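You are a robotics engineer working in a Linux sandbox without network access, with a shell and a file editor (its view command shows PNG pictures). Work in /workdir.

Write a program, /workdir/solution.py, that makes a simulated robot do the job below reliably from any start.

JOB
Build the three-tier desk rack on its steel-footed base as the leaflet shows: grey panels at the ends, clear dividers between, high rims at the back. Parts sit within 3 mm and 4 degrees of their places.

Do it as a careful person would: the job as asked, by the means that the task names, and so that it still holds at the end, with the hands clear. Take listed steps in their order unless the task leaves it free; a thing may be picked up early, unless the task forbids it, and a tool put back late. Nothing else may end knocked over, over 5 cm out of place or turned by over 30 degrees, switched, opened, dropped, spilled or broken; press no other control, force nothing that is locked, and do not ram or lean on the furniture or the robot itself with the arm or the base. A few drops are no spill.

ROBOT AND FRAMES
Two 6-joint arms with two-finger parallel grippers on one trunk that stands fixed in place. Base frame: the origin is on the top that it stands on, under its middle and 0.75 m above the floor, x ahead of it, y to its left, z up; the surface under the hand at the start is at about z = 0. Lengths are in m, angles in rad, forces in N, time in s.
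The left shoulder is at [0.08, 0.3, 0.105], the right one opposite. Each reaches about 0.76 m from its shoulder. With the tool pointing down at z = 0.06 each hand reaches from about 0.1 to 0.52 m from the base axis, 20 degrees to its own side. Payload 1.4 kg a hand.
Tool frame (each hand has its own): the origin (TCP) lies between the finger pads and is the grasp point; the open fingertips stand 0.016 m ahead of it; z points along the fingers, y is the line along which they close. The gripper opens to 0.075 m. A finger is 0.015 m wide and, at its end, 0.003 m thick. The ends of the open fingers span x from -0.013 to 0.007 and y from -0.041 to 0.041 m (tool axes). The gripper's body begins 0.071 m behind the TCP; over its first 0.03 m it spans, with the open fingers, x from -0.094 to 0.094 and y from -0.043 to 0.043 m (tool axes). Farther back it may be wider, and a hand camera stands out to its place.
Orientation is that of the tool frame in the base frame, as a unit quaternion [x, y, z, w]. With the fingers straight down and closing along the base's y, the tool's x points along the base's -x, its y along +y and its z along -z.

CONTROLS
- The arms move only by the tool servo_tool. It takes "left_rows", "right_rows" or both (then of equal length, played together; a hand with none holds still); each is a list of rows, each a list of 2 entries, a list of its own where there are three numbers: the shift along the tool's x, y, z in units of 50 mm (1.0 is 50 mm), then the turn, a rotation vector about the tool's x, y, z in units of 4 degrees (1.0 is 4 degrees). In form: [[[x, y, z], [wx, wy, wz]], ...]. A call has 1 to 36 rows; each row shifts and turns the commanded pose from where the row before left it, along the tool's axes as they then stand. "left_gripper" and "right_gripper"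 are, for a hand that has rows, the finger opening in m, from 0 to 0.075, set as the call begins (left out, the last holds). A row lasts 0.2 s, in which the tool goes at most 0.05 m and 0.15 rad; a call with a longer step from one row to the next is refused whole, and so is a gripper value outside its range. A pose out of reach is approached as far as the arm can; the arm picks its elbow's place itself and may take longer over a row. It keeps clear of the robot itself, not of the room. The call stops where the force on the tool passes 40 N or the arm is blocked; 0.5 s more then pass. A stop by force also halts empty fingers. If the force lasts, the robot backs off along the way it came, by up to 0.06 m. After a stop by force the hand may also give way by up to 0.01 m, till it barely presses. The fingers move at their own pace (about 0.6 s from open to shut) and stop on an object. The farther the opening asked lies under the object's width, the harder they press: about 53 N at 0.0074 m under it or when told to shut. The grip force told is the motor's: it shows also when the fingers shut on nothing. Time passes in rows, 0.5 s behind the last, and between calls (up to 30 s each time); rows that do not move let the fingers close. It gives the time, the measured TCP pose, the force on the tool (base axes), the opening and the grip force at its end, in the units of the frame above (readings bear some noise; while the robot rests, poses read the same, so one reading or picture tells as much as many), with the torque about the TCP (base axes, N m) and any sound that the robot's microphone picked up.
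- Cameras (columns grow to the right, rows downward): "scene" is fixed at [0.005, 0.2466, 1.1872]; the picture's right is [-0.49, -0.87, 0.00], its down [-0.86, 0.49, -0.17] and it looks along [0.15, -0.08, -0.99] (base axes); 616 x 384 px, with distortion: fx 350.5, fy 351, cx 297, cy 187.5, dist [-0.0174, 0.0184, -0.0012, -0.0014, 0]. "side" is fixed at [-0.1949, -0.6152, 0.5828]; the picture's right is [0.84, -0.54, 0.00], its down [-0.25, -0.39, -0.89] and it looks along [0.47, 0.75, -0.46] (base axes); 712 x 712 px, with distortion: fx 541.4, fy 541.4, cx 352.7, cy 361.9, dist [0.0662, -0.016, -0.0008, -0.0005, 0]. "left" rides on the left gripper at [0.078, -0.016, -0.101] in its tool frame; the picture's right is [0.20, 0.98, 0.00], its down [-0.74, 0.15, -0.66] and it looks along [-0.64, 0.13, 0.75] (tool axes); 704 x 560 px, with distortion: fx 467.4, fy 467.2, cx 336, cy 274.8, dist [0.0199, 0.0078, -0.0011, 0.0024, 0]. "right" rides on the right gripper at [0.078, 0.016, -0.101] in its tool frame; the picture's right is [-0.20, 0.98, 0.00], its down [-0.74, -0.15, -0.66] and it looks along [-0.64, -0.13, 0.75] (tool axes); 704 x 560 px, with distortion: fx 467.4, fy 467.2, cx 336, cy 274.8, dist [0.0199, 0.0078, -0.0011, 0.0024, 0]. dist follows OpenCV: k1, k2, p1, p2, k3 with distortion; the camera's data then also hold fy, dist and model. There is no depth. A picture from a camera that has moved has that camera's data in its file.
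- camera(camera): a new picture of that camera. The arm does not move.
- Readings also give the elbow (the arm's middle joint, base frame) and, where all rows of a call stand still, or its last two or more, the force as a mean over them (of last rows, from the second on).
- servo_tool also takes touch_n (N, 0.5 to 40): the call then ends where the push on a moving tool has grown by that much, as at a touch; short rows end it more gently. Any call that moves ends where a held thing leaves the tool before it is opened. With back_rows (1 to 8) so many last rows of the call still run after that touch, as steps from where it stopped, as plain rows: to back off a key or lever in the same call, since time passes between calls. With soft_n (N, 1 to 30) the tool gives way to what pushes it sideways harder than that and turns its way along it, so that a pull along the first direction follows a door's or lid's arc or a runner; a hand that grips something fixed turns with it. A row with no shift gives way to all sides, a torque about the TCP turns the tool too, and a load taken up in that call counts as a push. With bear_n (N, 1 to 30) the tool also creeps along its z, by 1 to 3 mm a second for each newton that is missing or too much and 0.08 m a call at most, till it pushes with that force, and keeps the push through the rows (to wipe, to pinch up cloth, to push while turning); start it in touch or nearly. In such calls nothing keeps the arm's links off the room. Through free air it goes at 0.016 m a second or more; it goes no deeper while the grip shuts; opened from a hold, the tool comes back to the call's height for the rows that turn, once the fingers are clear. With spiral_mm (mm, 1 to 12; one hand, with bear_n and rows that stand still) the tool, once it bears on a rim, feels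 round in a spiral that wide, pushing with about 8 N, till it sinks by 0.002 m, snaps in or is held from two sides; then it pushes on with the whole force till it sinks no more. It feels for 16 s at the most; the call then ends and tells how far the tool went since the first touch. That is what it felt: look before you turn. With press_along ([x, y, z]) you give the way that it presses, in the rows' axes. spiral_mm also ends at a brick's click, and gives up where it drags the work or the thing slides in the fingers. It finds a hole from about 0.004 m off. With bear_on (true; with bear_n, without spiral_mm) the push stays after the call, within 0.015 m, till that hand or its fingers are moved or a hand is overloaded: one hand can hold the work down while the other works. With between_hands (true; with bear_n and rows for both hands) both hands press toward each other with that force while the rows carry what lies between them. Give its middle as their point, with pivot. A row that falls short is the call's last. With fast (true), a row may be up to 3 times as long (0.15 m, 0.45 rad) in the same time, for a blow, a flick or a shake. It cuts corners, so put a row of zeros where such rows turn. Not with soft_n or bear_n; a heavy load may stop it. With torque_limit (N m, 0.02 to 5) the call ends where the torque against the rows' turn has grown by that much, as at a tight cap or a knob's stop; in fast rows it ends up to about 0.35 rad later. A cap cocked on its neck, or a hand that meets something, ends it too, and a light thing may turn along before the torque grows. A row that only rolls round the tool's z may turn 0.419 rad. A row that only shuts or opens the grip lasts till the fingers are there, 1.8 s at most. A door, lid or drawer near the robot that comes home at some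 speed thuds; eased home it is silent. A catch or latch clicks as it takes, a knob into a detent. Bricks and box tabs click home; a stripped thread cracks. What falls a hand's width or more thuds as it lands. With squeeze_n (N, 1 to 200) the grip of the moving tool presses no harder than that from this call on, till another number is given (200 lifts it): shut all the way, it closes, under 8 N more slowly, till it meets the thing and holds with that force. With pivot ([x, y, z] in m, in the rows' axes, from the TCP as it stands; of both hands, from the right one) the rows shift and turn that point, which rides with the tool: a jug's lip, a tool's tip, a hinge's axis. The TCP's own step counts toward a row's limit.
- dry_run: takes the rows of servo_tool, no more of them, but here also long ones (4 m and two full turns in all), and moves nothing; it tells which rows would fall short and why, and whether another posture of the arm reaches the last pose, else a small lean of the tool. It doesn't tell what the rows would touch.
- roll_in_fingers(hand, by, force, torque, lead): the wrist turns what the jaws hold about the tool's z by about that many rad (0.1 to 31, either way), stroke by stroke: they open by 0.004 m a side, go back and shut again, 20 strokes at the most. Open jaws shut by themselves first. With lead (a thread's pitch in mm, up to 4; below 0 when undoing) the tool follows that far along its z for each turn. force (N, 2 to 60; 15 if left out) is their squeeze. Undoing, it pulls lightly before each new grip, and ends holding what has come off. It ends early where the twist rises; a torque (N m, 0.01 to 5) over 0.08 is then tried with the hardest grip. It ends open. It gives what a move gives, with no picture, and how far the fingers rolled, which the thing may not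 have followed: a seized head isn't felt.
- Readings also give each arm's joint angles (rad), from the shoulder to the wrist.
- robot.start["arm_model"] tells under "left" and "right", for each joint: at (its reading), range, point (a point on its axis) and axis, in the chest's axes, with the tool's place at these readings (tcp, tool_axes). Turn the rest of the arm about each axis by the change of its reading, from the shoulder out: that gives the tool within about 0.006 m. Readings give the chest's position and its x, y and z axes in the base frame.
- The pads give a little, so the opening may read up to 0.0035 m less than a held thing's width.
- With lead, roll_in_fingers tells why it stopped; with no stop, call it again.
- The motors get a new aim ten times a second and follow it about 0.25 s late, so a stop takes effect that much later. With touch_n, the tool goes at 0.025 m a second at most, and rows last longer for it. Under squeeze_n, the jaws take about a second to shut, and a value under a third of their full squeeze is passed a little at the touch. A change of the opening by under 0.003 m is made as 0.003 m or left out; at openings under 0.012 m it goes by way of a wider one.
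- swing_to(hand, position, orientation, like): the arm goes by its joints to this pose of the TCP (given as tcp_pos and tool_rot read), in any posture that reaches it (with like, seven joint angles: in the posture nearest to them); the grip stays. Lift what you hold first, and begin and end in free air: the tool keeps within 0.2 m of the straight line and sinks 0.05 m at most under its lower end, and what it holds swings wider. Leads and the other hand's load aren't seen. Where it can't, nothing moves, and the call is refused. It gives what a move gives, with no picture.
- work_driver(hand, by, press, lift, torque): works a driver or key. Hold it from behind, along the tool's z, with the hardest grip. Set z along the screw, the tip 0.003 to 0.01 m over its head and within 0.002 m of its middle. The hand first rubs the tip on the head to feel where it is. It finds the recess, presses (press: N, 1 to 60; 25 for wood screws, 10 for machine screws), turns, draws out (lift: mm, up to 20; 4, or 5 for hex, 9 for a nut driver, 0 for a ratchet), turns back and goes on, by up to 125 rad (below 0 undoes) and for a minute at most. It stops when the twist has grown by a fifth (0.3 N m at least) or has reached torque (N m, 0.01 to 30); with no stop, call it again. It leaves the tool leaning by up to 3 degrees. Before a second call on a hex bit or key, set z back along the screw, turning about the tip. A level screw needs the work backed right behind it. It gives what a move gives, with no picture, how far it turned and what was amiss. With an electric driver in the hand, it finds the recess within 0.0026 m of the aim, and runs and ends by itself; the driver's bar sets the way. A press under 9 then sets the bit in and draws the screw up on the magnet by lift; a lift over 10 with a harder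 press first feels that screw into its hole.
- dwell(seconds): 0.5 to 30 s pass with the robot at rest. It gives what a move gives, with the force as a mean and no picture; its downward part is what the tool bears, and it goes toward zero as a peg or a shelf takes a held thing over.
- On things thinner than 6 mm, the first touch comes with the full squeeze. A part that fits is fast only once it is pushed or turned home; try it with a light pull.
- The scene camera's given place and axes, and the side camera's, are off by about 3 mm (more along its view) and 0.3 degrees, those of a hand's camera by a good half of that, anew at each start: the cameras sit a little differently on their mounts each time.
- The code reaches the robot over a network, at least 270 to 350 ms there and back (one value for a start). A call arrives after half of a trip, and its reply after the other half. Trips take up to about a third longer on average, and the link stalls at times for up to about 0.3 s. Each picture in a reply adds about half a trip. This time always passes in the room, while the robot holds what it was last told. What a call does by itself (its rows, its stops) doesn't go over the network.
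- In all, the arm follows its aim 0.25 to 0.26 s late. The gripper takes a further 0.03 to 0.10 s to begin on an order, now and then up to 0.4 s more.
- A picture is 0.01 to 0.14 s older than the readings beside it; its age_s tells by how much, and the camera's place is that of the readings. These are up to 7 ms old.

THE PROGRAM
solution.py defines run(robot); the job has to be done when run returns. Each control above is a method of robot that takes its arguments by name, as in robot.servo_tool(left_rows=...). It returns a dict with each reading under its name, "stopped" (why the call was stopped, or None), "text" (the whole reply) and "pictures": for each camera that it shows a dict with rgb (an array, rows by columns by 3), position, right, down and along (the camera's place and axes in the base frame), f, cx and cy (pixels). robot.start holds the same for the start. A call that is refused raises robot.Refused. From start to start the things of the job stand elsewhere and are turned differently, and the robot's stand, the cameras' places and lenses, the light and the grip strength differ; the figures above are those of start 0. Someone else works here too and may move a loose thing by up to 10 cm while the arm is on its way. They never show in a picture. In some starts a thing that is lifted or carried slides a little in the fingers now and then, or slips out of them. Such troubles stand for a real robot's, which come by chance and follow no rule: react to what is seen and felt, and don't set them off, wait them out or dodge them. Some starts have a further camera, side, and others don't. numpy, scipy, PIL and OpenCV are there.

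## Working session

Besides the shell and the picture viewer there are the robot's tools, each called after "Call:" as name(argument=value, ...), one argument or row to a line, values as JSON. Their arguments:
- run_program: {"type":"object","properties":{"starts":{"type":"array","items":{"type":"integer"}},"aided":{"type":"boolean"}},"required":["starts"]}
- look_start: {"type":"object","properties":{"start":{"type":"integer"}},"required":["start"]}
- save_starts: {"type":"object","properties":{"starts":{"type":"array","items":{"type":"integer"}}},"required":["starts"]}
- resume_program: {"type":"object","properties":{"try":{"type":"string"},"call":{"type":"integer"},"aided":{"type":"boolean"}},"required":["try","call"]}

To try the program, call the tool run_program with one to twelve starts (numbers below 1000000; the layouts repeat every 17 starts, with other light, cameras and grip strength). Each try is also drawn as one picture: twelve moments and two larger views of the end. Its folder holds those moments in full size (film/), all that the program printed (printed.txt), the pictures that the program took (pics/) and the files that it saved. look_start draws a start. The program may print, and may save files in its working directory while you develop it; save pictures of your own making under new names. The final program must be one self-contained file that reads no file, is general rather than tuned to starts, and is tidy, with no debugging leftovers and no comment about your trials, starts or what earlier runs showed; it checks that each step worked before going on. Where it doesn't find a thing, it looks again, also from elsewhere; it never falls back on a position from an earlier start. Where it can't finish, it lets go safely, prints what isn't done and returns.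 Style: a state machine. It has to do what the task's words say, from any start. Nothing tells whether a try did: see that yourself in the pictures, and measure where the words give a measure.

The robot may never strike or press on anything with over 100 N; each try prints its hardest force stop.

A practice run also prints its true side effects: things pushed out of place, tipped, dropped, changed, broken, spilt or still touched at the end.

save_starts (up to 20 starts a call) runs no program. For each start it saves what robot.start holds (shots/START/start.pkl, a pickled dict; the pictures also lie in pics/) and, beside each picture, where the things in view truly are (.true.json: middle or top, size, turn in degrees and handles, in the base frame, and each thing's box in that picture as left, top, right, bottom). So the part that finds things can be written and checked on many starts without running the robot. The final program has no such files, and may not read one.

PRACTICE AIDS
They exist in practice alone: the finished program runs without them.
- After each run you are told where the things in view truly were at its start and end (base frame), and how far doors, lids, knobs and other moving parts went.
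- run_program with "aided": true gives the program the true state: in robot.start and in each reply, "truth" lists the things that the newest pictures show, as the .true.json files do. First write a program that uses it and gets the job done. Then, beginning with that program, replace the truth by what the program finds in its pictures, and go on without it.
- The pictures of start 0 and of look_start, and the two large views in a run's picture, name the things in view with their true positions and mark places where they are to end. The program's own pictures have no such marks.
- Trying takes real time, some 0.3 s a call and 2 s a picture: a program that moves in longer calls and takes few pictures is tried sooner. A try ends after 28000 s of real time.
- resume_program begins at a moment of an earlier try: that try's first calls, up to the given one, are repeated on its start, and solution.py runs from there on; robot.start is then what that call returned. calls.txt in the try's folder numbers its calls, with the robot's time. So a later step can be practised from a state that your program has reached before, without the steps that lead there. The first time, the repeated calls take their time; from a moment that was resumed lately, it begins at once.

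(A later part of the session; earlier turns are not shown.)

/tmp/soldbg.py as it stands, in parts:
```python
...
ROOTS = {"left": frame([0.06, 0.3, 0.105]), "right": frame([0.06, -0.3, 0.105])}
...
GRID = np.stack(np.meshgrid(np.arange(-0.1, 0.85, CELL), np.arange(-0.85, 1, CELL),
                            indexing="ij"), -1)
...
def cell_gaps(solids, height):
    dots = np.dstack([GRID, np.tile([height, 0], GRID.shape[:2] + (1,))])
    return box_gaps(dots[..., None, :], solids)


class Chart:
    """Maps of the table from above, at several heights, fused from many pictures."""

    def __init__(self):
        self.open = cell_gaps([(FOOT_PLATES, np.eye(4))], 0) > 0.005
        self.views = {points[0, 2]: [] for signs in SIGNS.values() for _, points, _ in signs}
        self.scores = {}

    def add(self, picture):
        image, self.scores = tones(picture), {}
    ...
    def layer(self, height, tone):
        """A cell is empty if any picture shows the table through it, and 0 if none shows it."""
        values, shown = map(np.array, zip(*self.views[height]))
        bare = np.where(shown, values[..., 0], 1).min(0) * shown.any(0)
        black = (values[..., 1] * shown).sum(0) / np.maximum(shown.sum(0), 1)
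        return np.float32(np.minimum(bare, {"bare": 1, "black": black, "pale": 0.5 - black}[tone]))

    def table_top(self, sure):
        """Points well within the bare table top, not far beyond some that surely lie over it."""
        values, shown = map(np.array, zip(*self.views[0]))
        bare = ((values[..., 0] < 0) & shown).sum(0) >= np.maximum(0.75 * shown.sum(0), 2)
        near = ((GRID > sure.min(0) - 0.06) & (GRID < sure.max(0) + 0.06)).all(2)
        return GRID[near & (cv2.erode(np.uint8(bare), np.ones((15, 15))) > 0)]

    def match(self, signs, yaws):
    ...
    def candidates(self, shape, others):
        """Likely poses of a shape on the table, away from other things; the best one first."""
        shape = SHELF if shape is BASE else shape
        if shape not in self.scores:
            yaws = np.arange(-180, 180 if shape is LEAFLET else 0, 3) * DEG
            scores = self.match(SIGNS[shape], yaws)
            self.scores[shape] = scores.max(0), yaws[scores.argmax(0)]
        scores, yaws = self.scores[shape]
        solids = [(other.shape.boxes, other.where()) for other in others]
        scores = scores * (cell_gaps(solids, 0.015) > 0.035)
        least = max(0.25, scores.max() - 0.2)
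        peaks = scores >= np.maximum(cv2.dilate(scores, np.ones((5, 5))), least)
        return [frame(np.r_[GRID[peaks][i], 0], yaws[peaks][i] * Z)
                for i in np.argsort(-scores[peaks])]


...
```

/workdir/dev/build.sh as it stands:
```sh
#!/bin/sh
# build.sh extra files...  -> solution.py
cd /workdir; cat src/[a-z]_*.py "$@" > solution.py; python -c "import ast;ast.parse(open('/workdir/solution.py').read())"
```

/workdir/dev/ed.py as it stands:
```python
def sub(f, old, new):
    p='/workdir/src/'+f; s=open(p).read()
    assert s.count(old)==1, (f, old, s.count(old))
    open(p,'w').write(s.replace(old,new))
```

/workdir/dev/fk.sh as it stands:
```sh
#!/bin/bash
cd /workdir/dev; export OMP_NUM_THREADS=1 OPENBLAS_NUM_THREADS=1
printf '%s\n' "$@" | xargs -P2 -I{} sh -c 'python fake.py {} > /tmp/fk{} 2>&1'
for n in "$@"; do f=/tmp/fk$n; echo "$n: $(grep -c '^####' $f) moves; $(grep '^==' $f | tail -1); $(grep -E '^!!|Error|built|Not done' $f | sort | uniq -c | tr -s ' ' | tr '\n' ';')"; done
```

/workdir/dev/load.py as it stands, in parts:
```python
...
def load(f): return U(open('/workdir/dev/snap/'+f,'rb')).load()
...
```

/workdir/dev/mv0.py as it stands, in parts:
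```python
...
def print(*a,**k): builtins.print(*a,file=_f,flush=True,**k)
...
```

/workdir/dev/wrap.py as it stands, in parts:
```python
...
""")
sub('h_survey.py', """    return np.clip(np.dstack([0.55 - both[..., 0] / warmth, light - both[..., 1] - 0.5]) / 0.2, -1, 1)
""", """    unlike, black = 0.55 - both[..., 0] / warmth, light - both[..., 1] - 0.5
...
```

```bash
cd /workdir/dev; export OMP_NUM_THREADS=1 OPENBLAS_NUM_THREADS=1; python - <<'EOF'
from ed import sub
sub('h_survey.py', '''    def table_top(self, sure):
        """Points well within the bare table top, not far beyond some that surely lie over it."""
        values, shown = map(np.array, zip(*self.views[0]))
        bare = ((values[..., 0] < 0) & shown).sum(0) >= np.maximum(0.75 * shown.sum(0), 2)
        near = ((GRID > sure.min(0) - 0.06) & (GRID < sure.max(0) + 0.06)).all(2)
        return GRID[near & (cv2.erode(np.uint8(bare), np.ones((15, 15))) > 0)]
''', '''    def own_table(self):
        """Cells in the span of those bare patches that reach in between the arms."""
        _, patches = cv2.connectedComponents(shrunk(self.layer(0, "bare") < 0, 2))
        between = patches[(abs(GRID[..., 1]) < ROOTS["left"][1, 3]) & (patches > 0)]
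        return cells_within(GRID[np.isin(patches, between) | ~self.open], 0)

    def table_top(self, sure):
        """Points well within the bare table top, not far beyond some that surely lie over it."""
        values, shown = map(np.array, zip(*self.views[0]))
        bare = ((values[..., 0] < 0) & shown).sum(0) >= np.maximum(0.75 * shown.sum(0), 2)
        return GRID[self.own_table() & cells_within(sure, 0.06) & (shrunk(bare, 7) > 0)]
''')
sub('h_survey.py', '''class Chart:
''', '''def cells_within(points, margin):
    return ((GRID > points.min(0) - margin) & (GRID < points.max(0) + margin)).all(2)


def shrunk(cells, by):
    return cv2.erode(np.uint8(cells), np.ones((2 * by + 1,) * 2))


class Chart:
''')
sub('h_survey.py', '''        scores = scores * (cell_gaps(solids, 0.015) > 0.035)
''', '''        scores = scores * self.own_table() * (cell_gaps(solids, 0.015) > 0.035)
''')
EOF
./build.sh dev/dbg.py dev/dbg2.py; cp ../solution.py /tmp/soldbg.py; ./build.sh; cat > t67.py <<'EOF'
import glob,pickle
exec(open('/workdir/solution.py').read())
for f in sorted(glob.glob('/tmp/ch_*.pkl')):
    views,pts=pickle.load(open(f,'rb'));o=[]
    for k in (len(views)-6,len(views)):
        C=Chart();C.views[0.0]=views[:k];p=GRID[C.own_table()];o.append('x %.2f %.2f y %.2f %.2f'%(p[:,0].min(),p[:,0].max(),p[:,1].min(),p[:,1].max()))
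    print(f[-7:-4],*o,'| things x %.2f y %.2f %.2f'%(pts[:,0].max(),pts[:,1].min(),pts[:,1].max()),len(C.table_top(pts)),sep='  ')
EOF
python t67.py
```

```text
103  x -0.09 0.69 y -0.59 0.78  x -0.09 0.69 y -0.59 0.78  | things x 0.67 y -0.36 0.68  4147
106  x -0.09 0.69 y -0.59 0.78  x -0.09 0.69 y -0.59 0.79  | things x 0.63 y -0.35 0.71  3823
110  x -0.09 0.68 y -0.52 0.84  x -0.09 0.68 y -0.54 0.84  | things x 0.64 y -0.40 0.73  5314
111  x -0.07 0.73 y -0.84 0.53  x -0.08 0.74 y -0.84 0.54  | things x 0.68 y -0.60 0.41  3492
112  x -0.09 0.73 y -0.84 0.52  x -0.09 0.75 y -0.84 0.54  | things x 0.66 y -0.71 0.34  3377
116  x -0.09 0.74 y -0.84 0.55  x -0.09 0.74 y -0.84 0.55  | things x 0.68 y -0.71 0.38  3528
117  x -0.07 0.73 y -0.48 0.89  x -0.08 0.73 y -0.48 0.89  | things x 0.62 y -0.34 0.75  2665
125  x -0.09 0.67 y -0.48 0.87  x -0.09 0.68 y -0.48 0.87  | things x 0.60 y -0.34 0.74  1899
134  x -0.08 0.73 y -0.48 0.88  x -0.09 0.73 y -0.48 0.88  | things x 0.61 y -0.34 0.75  3806
136  x -0.09 0.67 y -0.48 0.87  x -0.09 0.67 y -0.48 0.88  | things x 0.61 y -0.36 0.72  4583
138  x -0.06 0.73 y -0.40 0.99  x -0.08 0.73 y -0.40 0.99  | things x 0.72 y -0.34 0.86  6984
139  x -0.07 0.73 y -0.42 0.93  x -0.07 0.74 y -0.43 0.93  | things x 0.71 y -0.34 0.79  6096
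141  x -0.09 0.75 y -0.66 0.76  x -0.09 0.75 y -0.66 0.76  | things x 0.67 y -0.41 0.54  1139
143  x -0.08 0.72 y -0.40 0.99  x -0.09 0.72 y -0.40 0.99  | things x 0.70 y -0.34 0.86  6140
147  x -0.07 0.73 y -0.45 0.93  x -0.08 0.73 y -0.45 0.93  | things x 0.69 y -0.34 0.70  4656
148  x -0.06 0.74 y -0.65 0.72  x -0.09 0.74 y -0.65 0.73  | things x 0.72 y -0.41 0.59  3915
149  x -0.09 0.68 y -0.59 0.78  x -0.09 0.68 y -0.59 0.78  | things x 0.63 y -0.41 0.60  4503
150  x -0.09 0.73 y -0.84 0.53  x -0.09 0.73 y -0.84 0.53  | things x 0.68 y -0.72 0.38  3937
151  x -0.09 0.73 y -0.48 0.89  x -0.09 0.73 y -0.48 0.89  | things x 0.61 y -0.34 0.75  3887
152  x -0.08 0.73 y -0.40 0.99  x -0.09 0.73 y -0.40 0.99  | things x 0.68 y -0.34 0.83  4530
154  x -0.09 0.69 y -0.59 0.78  x -0.09 0.69 y -0.59 0.78  | things x 0.68 y -0.36 0.68  3692
155  x -0.09 0.73 y -0.40 0.99  x -0.09 0.73 y -0.40 0.99  | things x 0.72 y -0.34 0.87  3831
156  x -0.09 0.73 y -0.45 0.93  x -0.09 0.73 y -0.45 0.94  | things x 0.71 y -0.34 0.79  5155
157  x -0.09 0.69 y -0.58 0.78  x -0.09 0.69 y -0.58 0.78  | things x 0.63 y -0.35 0.71  2914
211  x -0.09 0.77 y -0.40 0.99  x -0.09 0.77 y -0.40 0.99  | things x 0.85 y -0.86 0.87  3746
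212  x -0.09 0.68 y -0.54 0.82  x -0.09 0.68 y -0.54 0.83  | things x 0.64 y -0.40 0.73  5367
213  x -0.08 0.73 y -0.83 0.54  x -0.08 0.74 y -0.84 0.54  | things x 0.68 y -0.60 0.41  2597
214  x -0.09 0.72 y -0.84 0.52  x -0.09 0.73 y -0.84 0.54  | things x 0.64 y -0.72 0.34  3994
215  x -0.09 0.73 y -0.44 0.93  x -0.09 0.73 y -0.44 0.93  | things x 0.69 y -0.34 0.70  5057
216  x -0.09 0.74 y -0.66 0.72  x -0.09 0.74 y -0.66 0.73  | things x 0.72 y -0.41 0.59  2764
221  x -0.09 0.69 y -0.49 0.88  x -0.09 0.69 y -0.49 0.88  | things x 0.61 y -0.36 0.73  4847
244  x -0.09 0.68 y -0.49 0.88  x -0.09 0.69 y -0.49 0.89  | things x 0.62 y -0.34 0.75  3261
```

```bash
cd /workdir/dev; export OMP_NUM_THREADS=1 OPENBLAS_NUM_THREADS=1; sed -i 's/b.survey();report(.S.)$/b.survey();report("S")\n        if os.environ.get("S"): continue/' resurvey.py; time (printf '%s\n' 022_start211 016_start116 016_start112 017_start141 022_start214 022_start213 018_start150 016_start125 | S=1 xargs -P2 -n1 python resurvey.py /tmp/soldbg.py 2>&1 | tail -20)
```

```text
016_start116 S    6   12 -2.0 (12) |  -1    1 -1.0 (12) |   6   13  1.8 (11) |   3    5  0.3 ( 8) |   6    6  1.4 ( 8) 31s
022_start211 S    8   14  0.2 (14) |   1    8 -0.6 ( 9) |  -2    4  1.2 (16) |   1    6 -0.3 ( 6) |   9   13  0.7 (12) 46s
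016_start112 S  -15   -3  0.0 (12) | -11   -5 -0.0 (12) |  17  -12  3.0 (12) |  23    7  0.0 (11) |  30   11  2.9 (11) 34s
017_start141 S    1   -1 -0.8 (15) |  10    4 -1.0 (12) |   9    1  1.0 (12) |   8    7  0.4 ( 9) |  11   13  2.2 ( 9) 30s
022_start214 S   -8    1 -0.6 ( 9) |   2    6  0.5 ( 6) |  -4   -3  0.6 ( 5) |  -3   -3 -0.0 ( 4) |   5    0  0.1 ( 4) 48s
022_start213 S   -3    2  0.3 ( 3) |  -1    1  0.5 ( 3) |  -1    0  0.0 ( 4) |  -1   -2  0.0 ( 3) |   0   -1 -0.2 ( 3) 64s
018_start150 S   -6    0 -0.2 ( 3) |  -6    1 -0.2 ( 3) |  -7    1  0.0 ( 3) |  -6   -2 -0.4 ( 4) |  -6   -2 -0.9 ( 4) 52s
016_start125 S  -10    3  0.5 ( 4) |  -4  -16 -0.1 ( 6) |  48  -63  3.0 (12) |  -8   -0  0.4 ( 4) |  -8    2  0.0 ( 5) 38s
real	3m0.132s
user	5m43.489s
sys	0m1.321s
```

```bash
cd /workdir/dev; export OMP_NUM_THREADS=1 OPENBLAS_NUM_THREADS=1; cat src019/[a-z]_*.py dbg.py dbg2.py > /tmp/solold.py; python resurvey.py /tmp/solold.py 016_start125 2>&1 | tail -3 & python resurvey.py /tmp/soldbg.py 016_start125 2>&1 | tail -3; wait; python seatstat.py panel,divider ../runs/022_*/log.txt | cut -c1-170;  python seatstat.py shelf ../runs/022_*/log.txt | cut -c1-170
```

```text
016_start125 S  -10    3  0.5 ( 4) |  -4  -16 -0.1 ( 6) |  48  -63  3.0 (12) |  -8   -0  0.4 ( 4) |  -8    2  0.0 ( 5) 34s
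over
016_start125 I    1   -3  0.3 ( 4) |   8  -17  0.1 (12) |  48  -63  3.0 (12) |   1   -3  0.1 ( 4) |   1   -2 -0.1 ( 4) 41s
016_start125 S  -10    3  0.5 ( 4) |  -4  -16 -0.1 ( 6) |  48  -63  3.0 (12) |  -8   -0  0.4 ( 4) |  -8    2  0.0 ( 5) 35s
over
016_start125 I    2   -4  0.3 ( 4) |   9  -18  0.0 (12) |  48  -63  3.0 (12) |   1   -3  0.1 ( 4) |   1   -2 -0.1 ( 4) 42s
56 seats; direct 49 by wiggle 7 failed 0
runs ok  true [0.5, 1.6] est [0.7, 0.3] miss [-0.5  0. ] 4.7 clear divider by left lean 20  [0.422 0.425 0.069] -20 on base
runs ok  true [0.7, 0.7] est [-0.5, -0.6] miss [ 0.3 -0.5] 4.2 grey panel by left lean 10 gri [0.272 0.48  0.069] -20 on base
runs ok  true [-0.1, 0.4] est [0.6, 0.2] miss [ 0.3 -0.4] 4.4 clear divider by left lean 60  [0.422 0.425 0.171] -20 on shelf
runs ok  true [-0.9, -0.2] est [-0.2, -0.5] miss [-0.2 -1.3] 2.9 grey panel by right lean 60 gr [0.191 0.261 0.069] 145 on base
runs ok  true [0.4, 1.2] est [0.6, 0.3] miss [ 0.1 -0.5] 3.0 clear divider by right lean 20 [ 0.31  -0.01   0.069] 145 on base
runs ok  true [0.5, 0.8] est [0.1, 0.2] miss [-0.3 -1.4] 3.6 clear divider by right lean 20 [0.187 0.096 0.069] -11 on base
runs ok  true [-1.5, 0.5] est [-1.0, 0.6] miss [0.6 0.1] 3.3 clear divider by right lean 60 [0.189 0.094 0.171] -10 on shelf
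direct: mean [ 0.12 -0.01  0.17  0.21 -0.02 -0.  ] sd [0.84 1.12 0.84 0.72 0.48 0.48]
18 seats; direct 18 by wiggle 0 failed 0
direct: mean [-0.05 -0.53  0.1  -0.14  0.02  0.05] sd [0.69 1.04 0.55 0.81 0.85 0.35]
```

```bash
cd /workdir; dev/build.sh dev/dbg.py dev/dbg2.py; dev/fk.sh 1 9; dev/build.sh; awk 'length>100' solution.py; md5sum solution.py; tail -4 solution.py; cp -r src dev/src023
```

```text
1: 9 moves; == finish  #270 t538 real 73;  1 The rack is built.;
9: 10 moves; == finish  #291 t591 real 81;  1 The rack is built.;
de182a1d68de9fecc0c14a3cde451b6a  solution.py


def run(robot):
    Builder(robot).work()
```

Call:
run_program(
  starts=[300,301,302,303,304,305,306,307,308,309,310,311],
)

```text
start 300: the program ran to its end; ended at 845 s after 302 calls; force stops 0; side effects: none; picture: runs/023_start300/film.png
truly, at the start (base frame, m): rack base middle [0.283, 0.21, 0.029], turned -147.0 degrees; grey end panel middle [0.293, 0.035, 0.055], turned -90.0 degrees; clear rack divider middle [0.293, -0.009, 0.055], turned -90.0 degrees; grey end panel middle [0.293, -0.053, 0.055], turned -90.0 degrees; black rack shelf middle [0.147, 0.53, 0.025], turned -29.0 degrees; grey end panel middle [0.293, -0.097, 0.055], turned -90.0 degrees; clear rack divider middle [0.293, -0.141, 0.055], turned -90.0 degrees; grey end panel middle [0.293, -0.185, 0.055], turned -90.0 degrees; black rack shelf middle [0.426, 0.547, 0.025], turned -102.0 degrees; leaflet middle [0.58, -0.06, 0.133], turned -94.0 degrees
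truly, at the end (base frame, m): rack base middle [0.292, 0.188, 0.029], turned 145.0 degrees; grey end panel middle [0.191, 0.259, 0.069], turned -35.0 degrees; clear rack divider middle [0.322, 0.168, 0.171], turned -35.0 degrees; grey end panel middle [0.394, 0.117, 0.171], turned -35.0 degrees; black rack shelf middle [0.293, 0.189, 0.237], turned 145.0 degrees; grey end panel middle [0.191, 0.259, 0.171], turned -35.0 degrees; clear rack divider middle [0.322, 0.167, 0.069], turned -35.0 degrees; grey end panel middle [0.394, 0.117, 0.069], turned -35.0 degrees; black rack shelf middle [0.292, 0.188, 0.135], turned 145.0 degrees; leaflet middle [0.58, -0.06, 0.133], turned -94.0 degrees
The rack is built.

start 301: the program ran to its end; ended at 845 s after 290 calls; force stops 0; side effects: none; picture: runs/023_start301/film.png
truly, at the start (base frame, m): rack base middle [0.24, 0.037, 0.029], turned 57.0 degrees; grey end panel middle [0.293, -0.165, 0.055], turned -90.0 degrees; clear rack divider middle [0.293, -0.209, 0.055], turned -90.0 degrees; grey end panel middle [0.293, -0.253, 0.055], turned -90.0 degrees; black rack shelf middle [0.211, 0.426, 0.025], turned -95.0 degrees; grey end panel middle [0.293, -0.297, 0.055], turned -90.0 degrees; clear rack divider middle [0.293, -0.341, 0.055], turned -90.0 degrees; grey end panel middle [0.293, -0.385, 0.055], turned -90.0 degrees; black rack shelf middle [0.525, 0.437, 0.025], turned 126.0 degrees; leaflet middle [0.618, -0.143, 0.133], turned -87.0 degrees
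truly, at the end (base frame, m): rack base middle [0.279, 0.008, 0.029], turned 145.0 degrees; grey end panel middle [0.177, 0.079, 0.171], turned -35.0 degrees; clear rack divider middle [0.308, -0.013, 0.171], turned -35.0 degrees; grey end panel middle [0.177, 0.079, 0.069], turned -35.0 degrees; black rack shelf middle [0.278, 0.008, 0.237], turned 145.0 degrees; grey end panel middle [0.38, -0.063, 0.069], turned -35.0 degrees; clear rack divider middle [0.308, -0.013, 0.069], turned -35.0 degrees; grey end panel middle [0.38, -0.063, 0.171], turned -35.0 degrees; black rack shelf middle [0.279, 0.008, 0.135], turned 145.0 degrees; leaflet middle [0.618, -0.143, 0.133], turned -87.0 degrees
The rack is built.

start 302: the program ran to its end; ended at 891 s after 311 calls; force stops 0; side effects: none; picture: runs/023_start302/film.png
truly, at the start (base frame, m): rack base middle [0.202, 0.16, 0.029], turned 83.0 degrees; grey end panel middle [0.243, -0.115, 0.055], turned -90.0 degrees; clear rack divider middle [0.243, -0.159, 0.055], turned -90.0 degrees; grey end panel middle [0.243, -0.203, 0.055], turned -90.0 degrees; black rack shelf middle [0.102, 0.491, 0.025], turned 157.0 degrees; grey end panel middle [0.243, -0.247, 0.055], turned -90.0 degrees; clear rack divider middle [0.243, -0.291, 0.055], turned -90.0 degrees; grey end panel middle [0.243, -0.335, 0.055], turned -90.0 degrees; black rack shelf middle [0.383, 0.248, 0.025], turned -83.0 degrees; leaflet middle [0.522, -0.196, 0.133], turned -92.0 degrees
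truly, at the end (base frame, m): rack base middle [0.243, 0.016, 0.029], turned -26.0 degrees; grey end panel middle [0.355, -0.038, 0.171], turned -26.0 degrees; clear rack divider middle [0.211, 0.032, 0.171], turned -26.0 degrees; grey end panel middle [0.131, 0.07, 0.171], turned -26.0 degrees; black rack shelf middle [0.243, 0.016, 0.135], turned -26.0 degrees; grey end panel middle [0.354, -0.038, 0.069], turned -26.0 degrees; clear rack divider middle [0.21, 0.032, 0.069], turned -26.0 degrees; grey end panel middle [0.131, 0.07, 0.069], turned -26.0 degrees; black rack shelf middle [0.243, 0.016, 0.237], turned -26.0 degrees; leaflet middle [0.522, -0.196, 0.133], turned -92.0 degrees
The rack is built.

start 303: the program ran to its end; ended at 889 s after 318 calls; force stops 0; side effects: none; picture: runs/023_start303/film.png
truly, at the start (base frame, m): rack base middle [0.331, -0.135, 0.029], turned -92.0 degrees; grey end panel middle [0.293, -0.365, 0.055], turned -90.0 degrees; clear rack divider middle [0.293, -0.409, 0.055], turned -90.0 degrees; grey end panel middle [0.293, -0.453, 0.055], turned -90.0 degrees; black rack shelf middle [0.188, 0.098, 0.025], turned -88.0 degrees; grey end panel middle [0.293, -0.497, 0.055], turned -90.0 degrees; clear rack divider middle [0.293, -0.541, 0.055], turned -90.0 degrees; grey end panel middle [0.293, -0.585, 0.055], turned -90.0 degrees; black rack shelf middle [0.399, 0.223, 0.025], turned -83.0 degrees; leaflet middle [0.562, -0.493, 0.133], turned -97.0 degrees
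truly, at the end (base frame, m): rack base middle [0.413, -0.139, 0.029], turned 161.0 degrees; grey end panel middle [0.295, -0.099, 0.069], turned -19.0 degrees; clear rack divider middle [0.447, -0.151, 0.069], turned -19.0 degrees; grey end panel middle [0.53, -0.179, 0.171], turned -19.0 degrees; black rack shelf middle [0.413, -0.139, 0.135], turned 161.0 degrees; grey end panel middle [0.295, -0.1, 0.171], turned -19.0 degrees; clear rack divider middle [0.447, -0.151, 0.171], turned -19.0 degrees; grey end panel middle [0.53, -0.179, 0.069], turned -19.0 degrees; black rack shelf middle [0.413, -0.139, 0.237], turned 162.0 degrees; leaflet middle [0.562, -0.493, 0.133], turned -97.0 degrees
The rack is built.

start 304: the program ran to its end; ended at 981 s after 341 calls; force stops 0; side effects: none; picture: runs/023_start304/film.png
truly, at the start (base frame, m): rack base middle [0.288, 0.197, 0.029], turned -104.0 degrees; grey end panel middle [0.293, -0.015, 0.055], turned -90.0 degrees; clear rack divider middle [0.293, -0.059, 0.055], turned -90.0 degrees; grey end panel middle [0.293, -0.103, 0.055], turned -90.0 degrees; black rack shelf middle [0.176, 0.587, 0.025], turned 110.0 degrees; grey end panel middle [0.293, -0.147, 0.055], turned -90.0 degrees; clear rack divider middle [0.293, -0.191, 0.055], turned -90.0 degrees; grey end panel middle [0.293, -0.235, 0.055], turned -90.0 degrees; black rack shelf middle [0.483, 0.583, 0.025], turned 129.0 degrees; leaflet middle [0.52, 0.033, 0.133], turned -90.0 degrees
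truly, at the end (base frame, m): rack base middle [0.287, 0.191, 0.029], turned 112.0 degrees; grey end panel middle [0.239, 0.305, 0.069], turned -68.0 degrees; clear rack divider middle [0.3, 0.157, 0.171], turned -68.0 degrees; grey end panel middle [0.239, 0.305, 0.171], turned -68.0 degrees; black rack shelf middle [0.286, 0.19, 0.237], turned 113.0 degrees; grey end panel middle [0.334, 0.076, 0.171], turned -68.0 degrees; clear rack divider middle [0.3, 0.157, 0.069], turned -68.0 degrees; grey end panel middle [0.334, 0.076, 0.069], turned -68.0 degrees; black rack shelf middle [0.286, 0.19, 0.135], turned 112.0 degrees; leaflet middle [0.52, 0.033, 0.133], turned -90.0 degrees
The rack is built.

start 305: the program ran to its end; ended at 1087 s after 368 calls; force stops 0; side effects: none; picture: runs/023_start305/film.png
truly, at the start (base frame, m): rack base middle [0.346, 0.317, 0.029], turned -93.0 degrees; grey end panel middle [0.293, 0.135, 0.055], turned -90.0 degrees; clear rack divider middle [0.293, 0.091, 0.055], turned -90.0 degrees; grey end panel middle [0.293, 0.047, 0.055], turned -90.0 degrees; black rack shelf middle [0.135, 0.607, 0.025], turned -101.0 degrees; grey end panel middle [0.293, 0.003, 0.055], turned -90.0 degrees; clear rack divider middle [0.293, -0.041, 0.055], turned -90.0 degrees; grey end panel middle [0.293, -0.085, 0.055], turned -90.0 degrees; black rack shelf middle [0.382, 0.699, 0.025], turned -37.0 degrees; leaflet middle [0.558, 0.124, 0.133], turned -82.0 degrees
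truly, at the end (base frame, m): rack base middle [0.175, -0.152, 0.029], turned -42.0 degrees; grey end panel middle [0.083, -0.069, 0.069], turned 138.0 degrees; clear rack divider middle [0.148, -0.128, 0.171], turned 138.0 degrees; black rack shelf middle [0.175, -0.152, 0.135], turned -42.0 degrees; grey end panel middle [0.267, -0.235, 0.171], turned -42.0 degrees; grey end panel middle [0.267, -0.235, 0.069], turned -42.0 degrees; black rack shelf middle [0.175, -0.152, 0.237], turned -42.0 degrees; leaflet middle [0.558, 0.124, 0.133], turned -82.0 degrees
Setback in seat: the left arm stopped: out of reach
The rack is built.

start 306: the simulator could not run this start; take another

start 307: the program ran to its end; ended at 892 s after 295 calls; force stops 0; side effects: none; picture: runs/023_start307/film.png
truly, at the start (base frame, m): rack base middle [0.213, 0.114, 0.029], turned -79.0 degrees; grey end panel middle [0.243, -0.115, 0.055], turned -90.0 degrees; clear rack divider middle [0.243, -0.159, 0.055], turned -90.0 degrees; grey end panel middle [0.243, -0.203, 0.055], turned -90.0 degrees; black rack shelf middle [0.156, 0.528, 0.025], turned -83.0 degrees; grey end panel middle [0.243, -0.247, 0.055], turned -90.0 degrees; clear rack divider middle [0.243, -0.291, 0.055], turned -90.0 degrees; grey end panel middle [0.243, -0.335, 0.055], turned -90.0 degrees; black rack shelf middle [0.467, 0.403, 0.025], turned -91.0 degrees; leaflet middle [0.53, -0.068, 0.133], turned -101.0 degrees
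truly, at the end (base frame, m): rack base middle [0.229, 0.051, 0.029], turned 144.0 degrees; grey end panel middle [0.128, 0.124, 0.171], turned -36.0 degrees; clear rack divider middle [0.258, 0.03, 0.171], turned -36.0 degrees; grey end panel middle [0.33, -0.021, 0.171], turned -36.0 degrees; black rack shelf middle [0.229, 0.051, 0.135], turned 144.0 degrees; clear rack divider middle [0.258, 0.03, 0.069], turned -36.0 degrees; grey end panel middle [0.329, -0.021, 0.069], turned -36.0 degrees; black rack shelf middle [0.229, 0.051, 0.237], turned 144.0 degrees; leaflet middle [0.53, -0.068, 0.133], turned -101.0 degrees
The rack is built.

start 308: the program ran to its end; ended at 915 s after 325 calls; force stops 0; side effects: none; picture: runs/023_start308/film.png
truly, at the start (base frame, m): rack base middle [0.233, 0.358, 0.029], turned -84.0 degrees; grey end panel middle [0.293, 0.135, 0.055], turned -90.0 degrees; clear rack divider middle [0.293, 0.091, 0.055], turned -90.0 degrees; grey end panel middle [0.293, 0.047, 0.055], turned -90.0 degrees; black rack shelf middle [0.184, 0.707, 0.025], turned -76.0 degrees; grey end panel middle [0.293, 0.003, 0.055], turned -90.0 degrees; clear rack divider middle [0.293, -0.041, 0.055], turned -90.0 degrees; grey end panel middle [0.293, -0.085, 0.055], turned -90.0 degrees; black rack shelf middle [0.544, 0.551, 0.025], turned -142.0 degrees; leaflet middle [0.627, 0.13, 0.133], turned -90.0 degrees
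truly, at the end (base frame, m): rack base middle [0.34, 0.243, 0.029], turned 154.0 degrees; grey end panel middle [0.229, 0.298, 0.069], turned -26.0 degrees; clear rack divider middle [0.372, 0.227, 0.069], turned -26.0 degrees; grey end panel middle [0.451, 0.187, 0.069], turned -26.0 degrees; black rack shelf middle [0.34, 0.242, 0.135], turned 153.0 degrees; grey end panel middle [0.451, 0.187, 0.171], turned -27.0 degrees; clear rack divider middle [0.372, 0.226, 0.171], turned -27.0 degrees; grey end panel middle [0.229, 0.298, 0.171], turned -27.0 degrees; black rack shelf middle [0.34, 0.243, 0.237], turned 153.0 degrees; leaflet middle [0.627, 0.13, 0.133], turned -90.0 degrees
The rack is built.

start 309: the program ran to its end; ended at 949 s after 342 calls; force stops 0; side effects: none; picture: runs/023_start309/film.png
truly, at the start (base frame, m): rack base middle [0.295, 0.242, 0.029], turned 136.0 degrees; grey end panel middle [0.293, 0.035, 0.055], turned -90.0 degrees; clear rack divider middle [0.293, -0.009, 0.055], turned -90.0 degrees; grey end panel middle [0.293, -0.053, 0.055], turned -90.0 degrees; black rack shelf middle [0.152, 0.574, 0.025], turned -45.0 degrees; grey end panel middle [0.293, -0.097, 0.055], turned -90.0 degrees; clear rack divider middle [0.293, -0.141, 0.055], turned -90.0 degrees; grey end panel middle [0.293, -0.185, 0.055], turned -90.0 degrees; black rack shelf middle [0.429, 0.627, 0.025], turned -104.0 degrees; leaflet middle [0.584, -0.049, 0.133], turned -94.0 degrees
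truly, at the end (base frame, m): rack base middle [0.3, 0.189, 0.029], turned 144.0 degrees; grey end panel middle [0.2, 0.262, 0.069], turned -36.0 degrees; grey end panel middle [0.402, 0.117, 0.171], turned -36.0 degrees; black rack shelf middle [0.301, 0.189, 0.135], turned 144.0 degrees; grey end panel middle [0.2, 0.262, 0.171], turned -36.0 degrees; clear rack divider middle [0.33, 0.168, 0.171], turned -36.0 degrees; grey end panel middle [0.401, 0.117, 0.069], turned -36.0 degrees; black rack shelf middle [0.301, 0.19, 0.237], turned 144.0 degrees
Setback in grasp: the base has left the fingers
The rack is built.

start 310: the program ran to its end; ended at 852 s after 291 calls; force stops 0; side effects: none; picture: runs/023_start310/film.png
truly, at the start (base frame, m): rack base middle [0.243, 0.134, 0.029], turned -70.0 degrees; grey end panel middle [0.243, -0.115, 0.055], turned -90.0 degrees; clear rack divider middle [0.243, -0.159, 0.055], turned -90.0 degrees; grey end panel middle [0.243, -0.203, 0.055], turned -90.0 degrees; black rack shelf middle [0.162, 0.561, 0.025], turned 132.0 degrees; grey end panel middle [0.243, -0.247, 0.055], turned -90.0 degrees; clear rack divider middle [0.243, -0.291, 0.055], turned -90.0 degrees; grey end panel middle [0.243, -0.335, 0.055], turned -90.0 degrees; black rack shelf middle [0.475, 0.388, 0.025], turned 88.0 degrees; leaflet middle [0.516, -0.102, 0.133], turned -94.0 degrees
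truly, at the end (base frame, m): rack base middle [0.24, 0.01, 0.029], turned -21.0 degrees; grey end panel middle [0.356, -0.034, 0.171], turned -21.0 degrees; clear rack divider middle [0.207, 0.023, 0.171], turned -21.0 degrees; grey end panel middle [0.125, 0.054, 0.171], turned -21.0 degrees; black rack shelf middle [0.241, 0.01, 0.135], turned -21.0 degrees; grey end panel middle [0.356, -0.034, 0.069], turned -21.0 degrees; clear rack divider middle [0.207, 0.023, 0.069], turned -21.0 degrees; grey end panel middle [0.125, 0.054, 0.069], turned -21.0 degrees; black rack shelf middle [0.241, 0.01, 0.237], turned -21.0 degrees; leaflet middle [0.516, -0.102, 0.133], turned -94.0 degrees
The rack is built.

start 311: the program ran to its end; ended at 893 s after 322 calls; force stops 0; side effects: none; picture: runs/023_start311/film.png
truly, at the start (base frame, m): rack base middle [0.25, 0.034, 0.029], turned 82.0 degrees; grey end panel middle [0.293, -0.165, 0.055], turned -90.0 degrees; clear rack divider middle [0.293, -0.209, 0.055], turned -90.0 degrees; grey end panel middle [0.293, -0.253, 0.055], turned -90.0 degrees; black rack shelf middle [0.185, 0.385, 0.025], turned -91.0 degrees; grey end panel middle [0.293, -0.297, 0.055], turned -90.0 degrees; clear rack divider middle [0.293, -0.341, 0.055], turned -90.0 degrees; grey end panel middle [0.293, -0.385, 0.055], turned -90.0 degrees; black rack shelf middle [0.482, 0.365, 0.025], turned 87.0 degrees; leaflet middle [0.539, -0.212, 0.133], turned -85.0 degrees
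truly, at the end (base frame, m): rack base middle [0.232, 0.045, 0.029], turned -35.0 degrees; grey end panel middle [0.131, 0.116, 0.171], turned -35.0 degrees; clear rack divider middle [0.203, 0.066, 0.171], turned -35.0 degrees; grey end panel middle [0.131, 0.116, 0.069], turned -35.0 degrees; black rack shelf middle [0.233, 0.045, 0.237], turned -35.0 degrees; grey end panel middle [0.335, -0.025, 0.069], turned -35.0 degrees; clear rack divider middle [0.203, 0.066, 0.069], turned -35.0 degrees; grey end panel middle [0.335, -0.025, 0.171], turned -35.0 degrees; black rack shelf middle [0.233, 0.045, 0.135], turned -35.0 degrees; leaflet middle [0.539, -0.212, 0.133], turned -85.0 degrees
The rack is built.
```

```bash
cd /workdir; md5sum solution.py; wc -l solution.py; ls runs | tail -15; ls runs/023_start305
```

```text
de182a1d68de9fecc0c14a3cde451b6a  solution.py
2326 solution.py
022_start215
022_start216
022_start221
022_start244
023_start300
023_start301
023_start302
023_start303
023_start304
023_start305
023_start307
023_start308
023_start309
023_start310
023_start311
calls.txt
film
film.png
pics
printed.txt
solution.py
```

View /workdir/runs/023_start305/film.png

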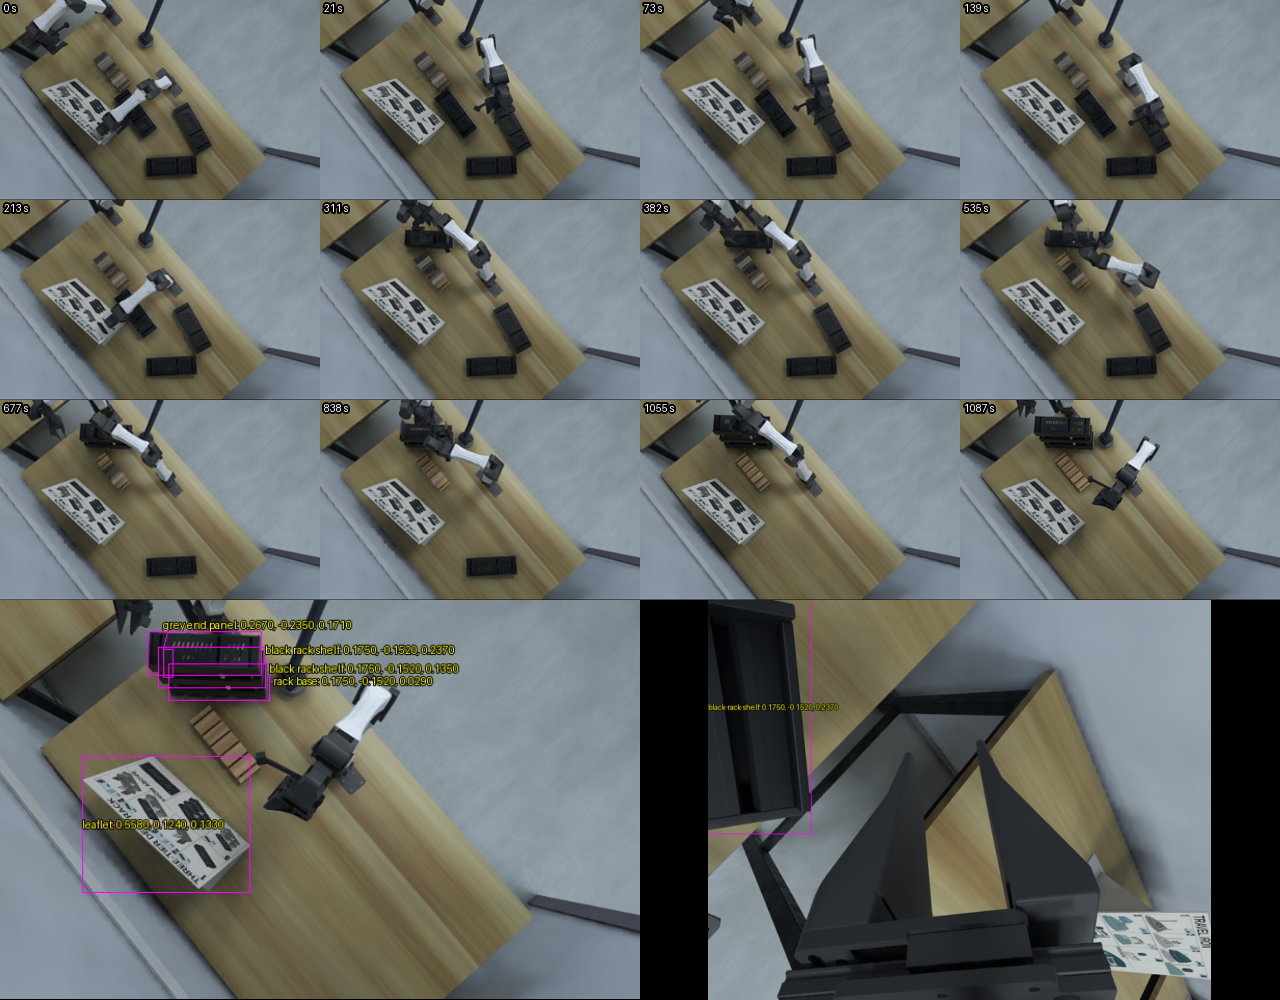

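```bash
cd /workdir; cat runs/023_start305/printed.txt | head -80; ls runs/023_start305/film
```

```text
Setback in seat: the left arm stopped: out of reach
The rack is built.
00_0s.png
01_21s.png
02_73s.png
03_139s.png
04_213s.png
05_311s.png
06_382s.png
07_535s.png
08_677s.png
09_838s.png
10_1055s.png
11_1087s.png
```

```bash
cd /workdir; for s in 305 307 309; do echo $s; ls runs/023_start$s/pics | grep png | tail -12 | tr '\n' ' '; echo; done; tail -30 runs/023_start305/calls.txt | cut -c1-160
```

```text
305
390_right.png 391_scene.png 392_side.png 396_left.png 397_right.png 398_scene.png 399_side.png 402_left.png 403_right.png 404_scene.png 405_side.png 409_left.png 
307
303_right.png 306_left.png 308_left.png 310_left.png 313_left.png 317_left.png 319_right.png 324_left.png 325_right.png 328_left.png 329_right.png 334_left.png 
309
347_right.png 349_left.png 351_left.png 355_left.png 362_left.png 365_left.png 367_right.png 372_left.png 373_right.png 377_left.png 378_right.png 382_left.png 
339 1033.4 s camera
340 1034.6 s camera
341 1036.4 s servo_tool
342 1038.0 s servo_tool
343 1039.9 s servo_tool
344 1041.5 s servo_tool
345 1043.0 s servo_tool
346 1043.4 s camera
347 1044.3 s camera
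348 1044.9 s camera
349 1046.6 s camera
350 1050.3 s servo_tool
351 1051.8 s servo_tool
352 1053.3 s servo_tool
353 1053.6 s camera
354 1054.5 s camera
355 1055.1 s camera
356 1056.8 s camera
357 1061.3 s servo_tool
358 1063.7 s servo_tool
359 1064.1 s camera
360 1065.2 s camera
361 1065.8 s camera
362 1067.4 s camera
363 1070.9 s servo_tool
364 1072.6 s servo_tool
365 1075.2 s servo_tool
366 1075.5 s camera
367 1083.8 s servo_tool
368 1086.4 s servo_tool
```

```bash
cd /workdir; python3 -c "
from PIL import Image
ims=[Image.open('runs/023_start305/pics/'+n).convert('RGB') for n in ['405_side.png','409_left.png','403_right.png']]
W=sum(i.width for i in ims);H=max(i.height for i in ims)
o=Image.new('RGB',(W,H));x=0
for i in ims:o.paste(i,(x,0));x+=i.width
o.save('/tmp/v305.png')
ims=[Image.open('runs/023_start%s'%n).convert('RGB') for n in ['307/pics/329_right.png','307/pics/334_left.png','309/pics/378_right.png','309/pics/382_left.png']]
o=Image.new('RGB',(704*2,560*2))
for k,i in enumerate(ims):o.paste(i.resize((704,560)),(704*(k%2),560*(k//2)))
o.save('/tmp/v307.png')
"
```

```text
(no output)
```

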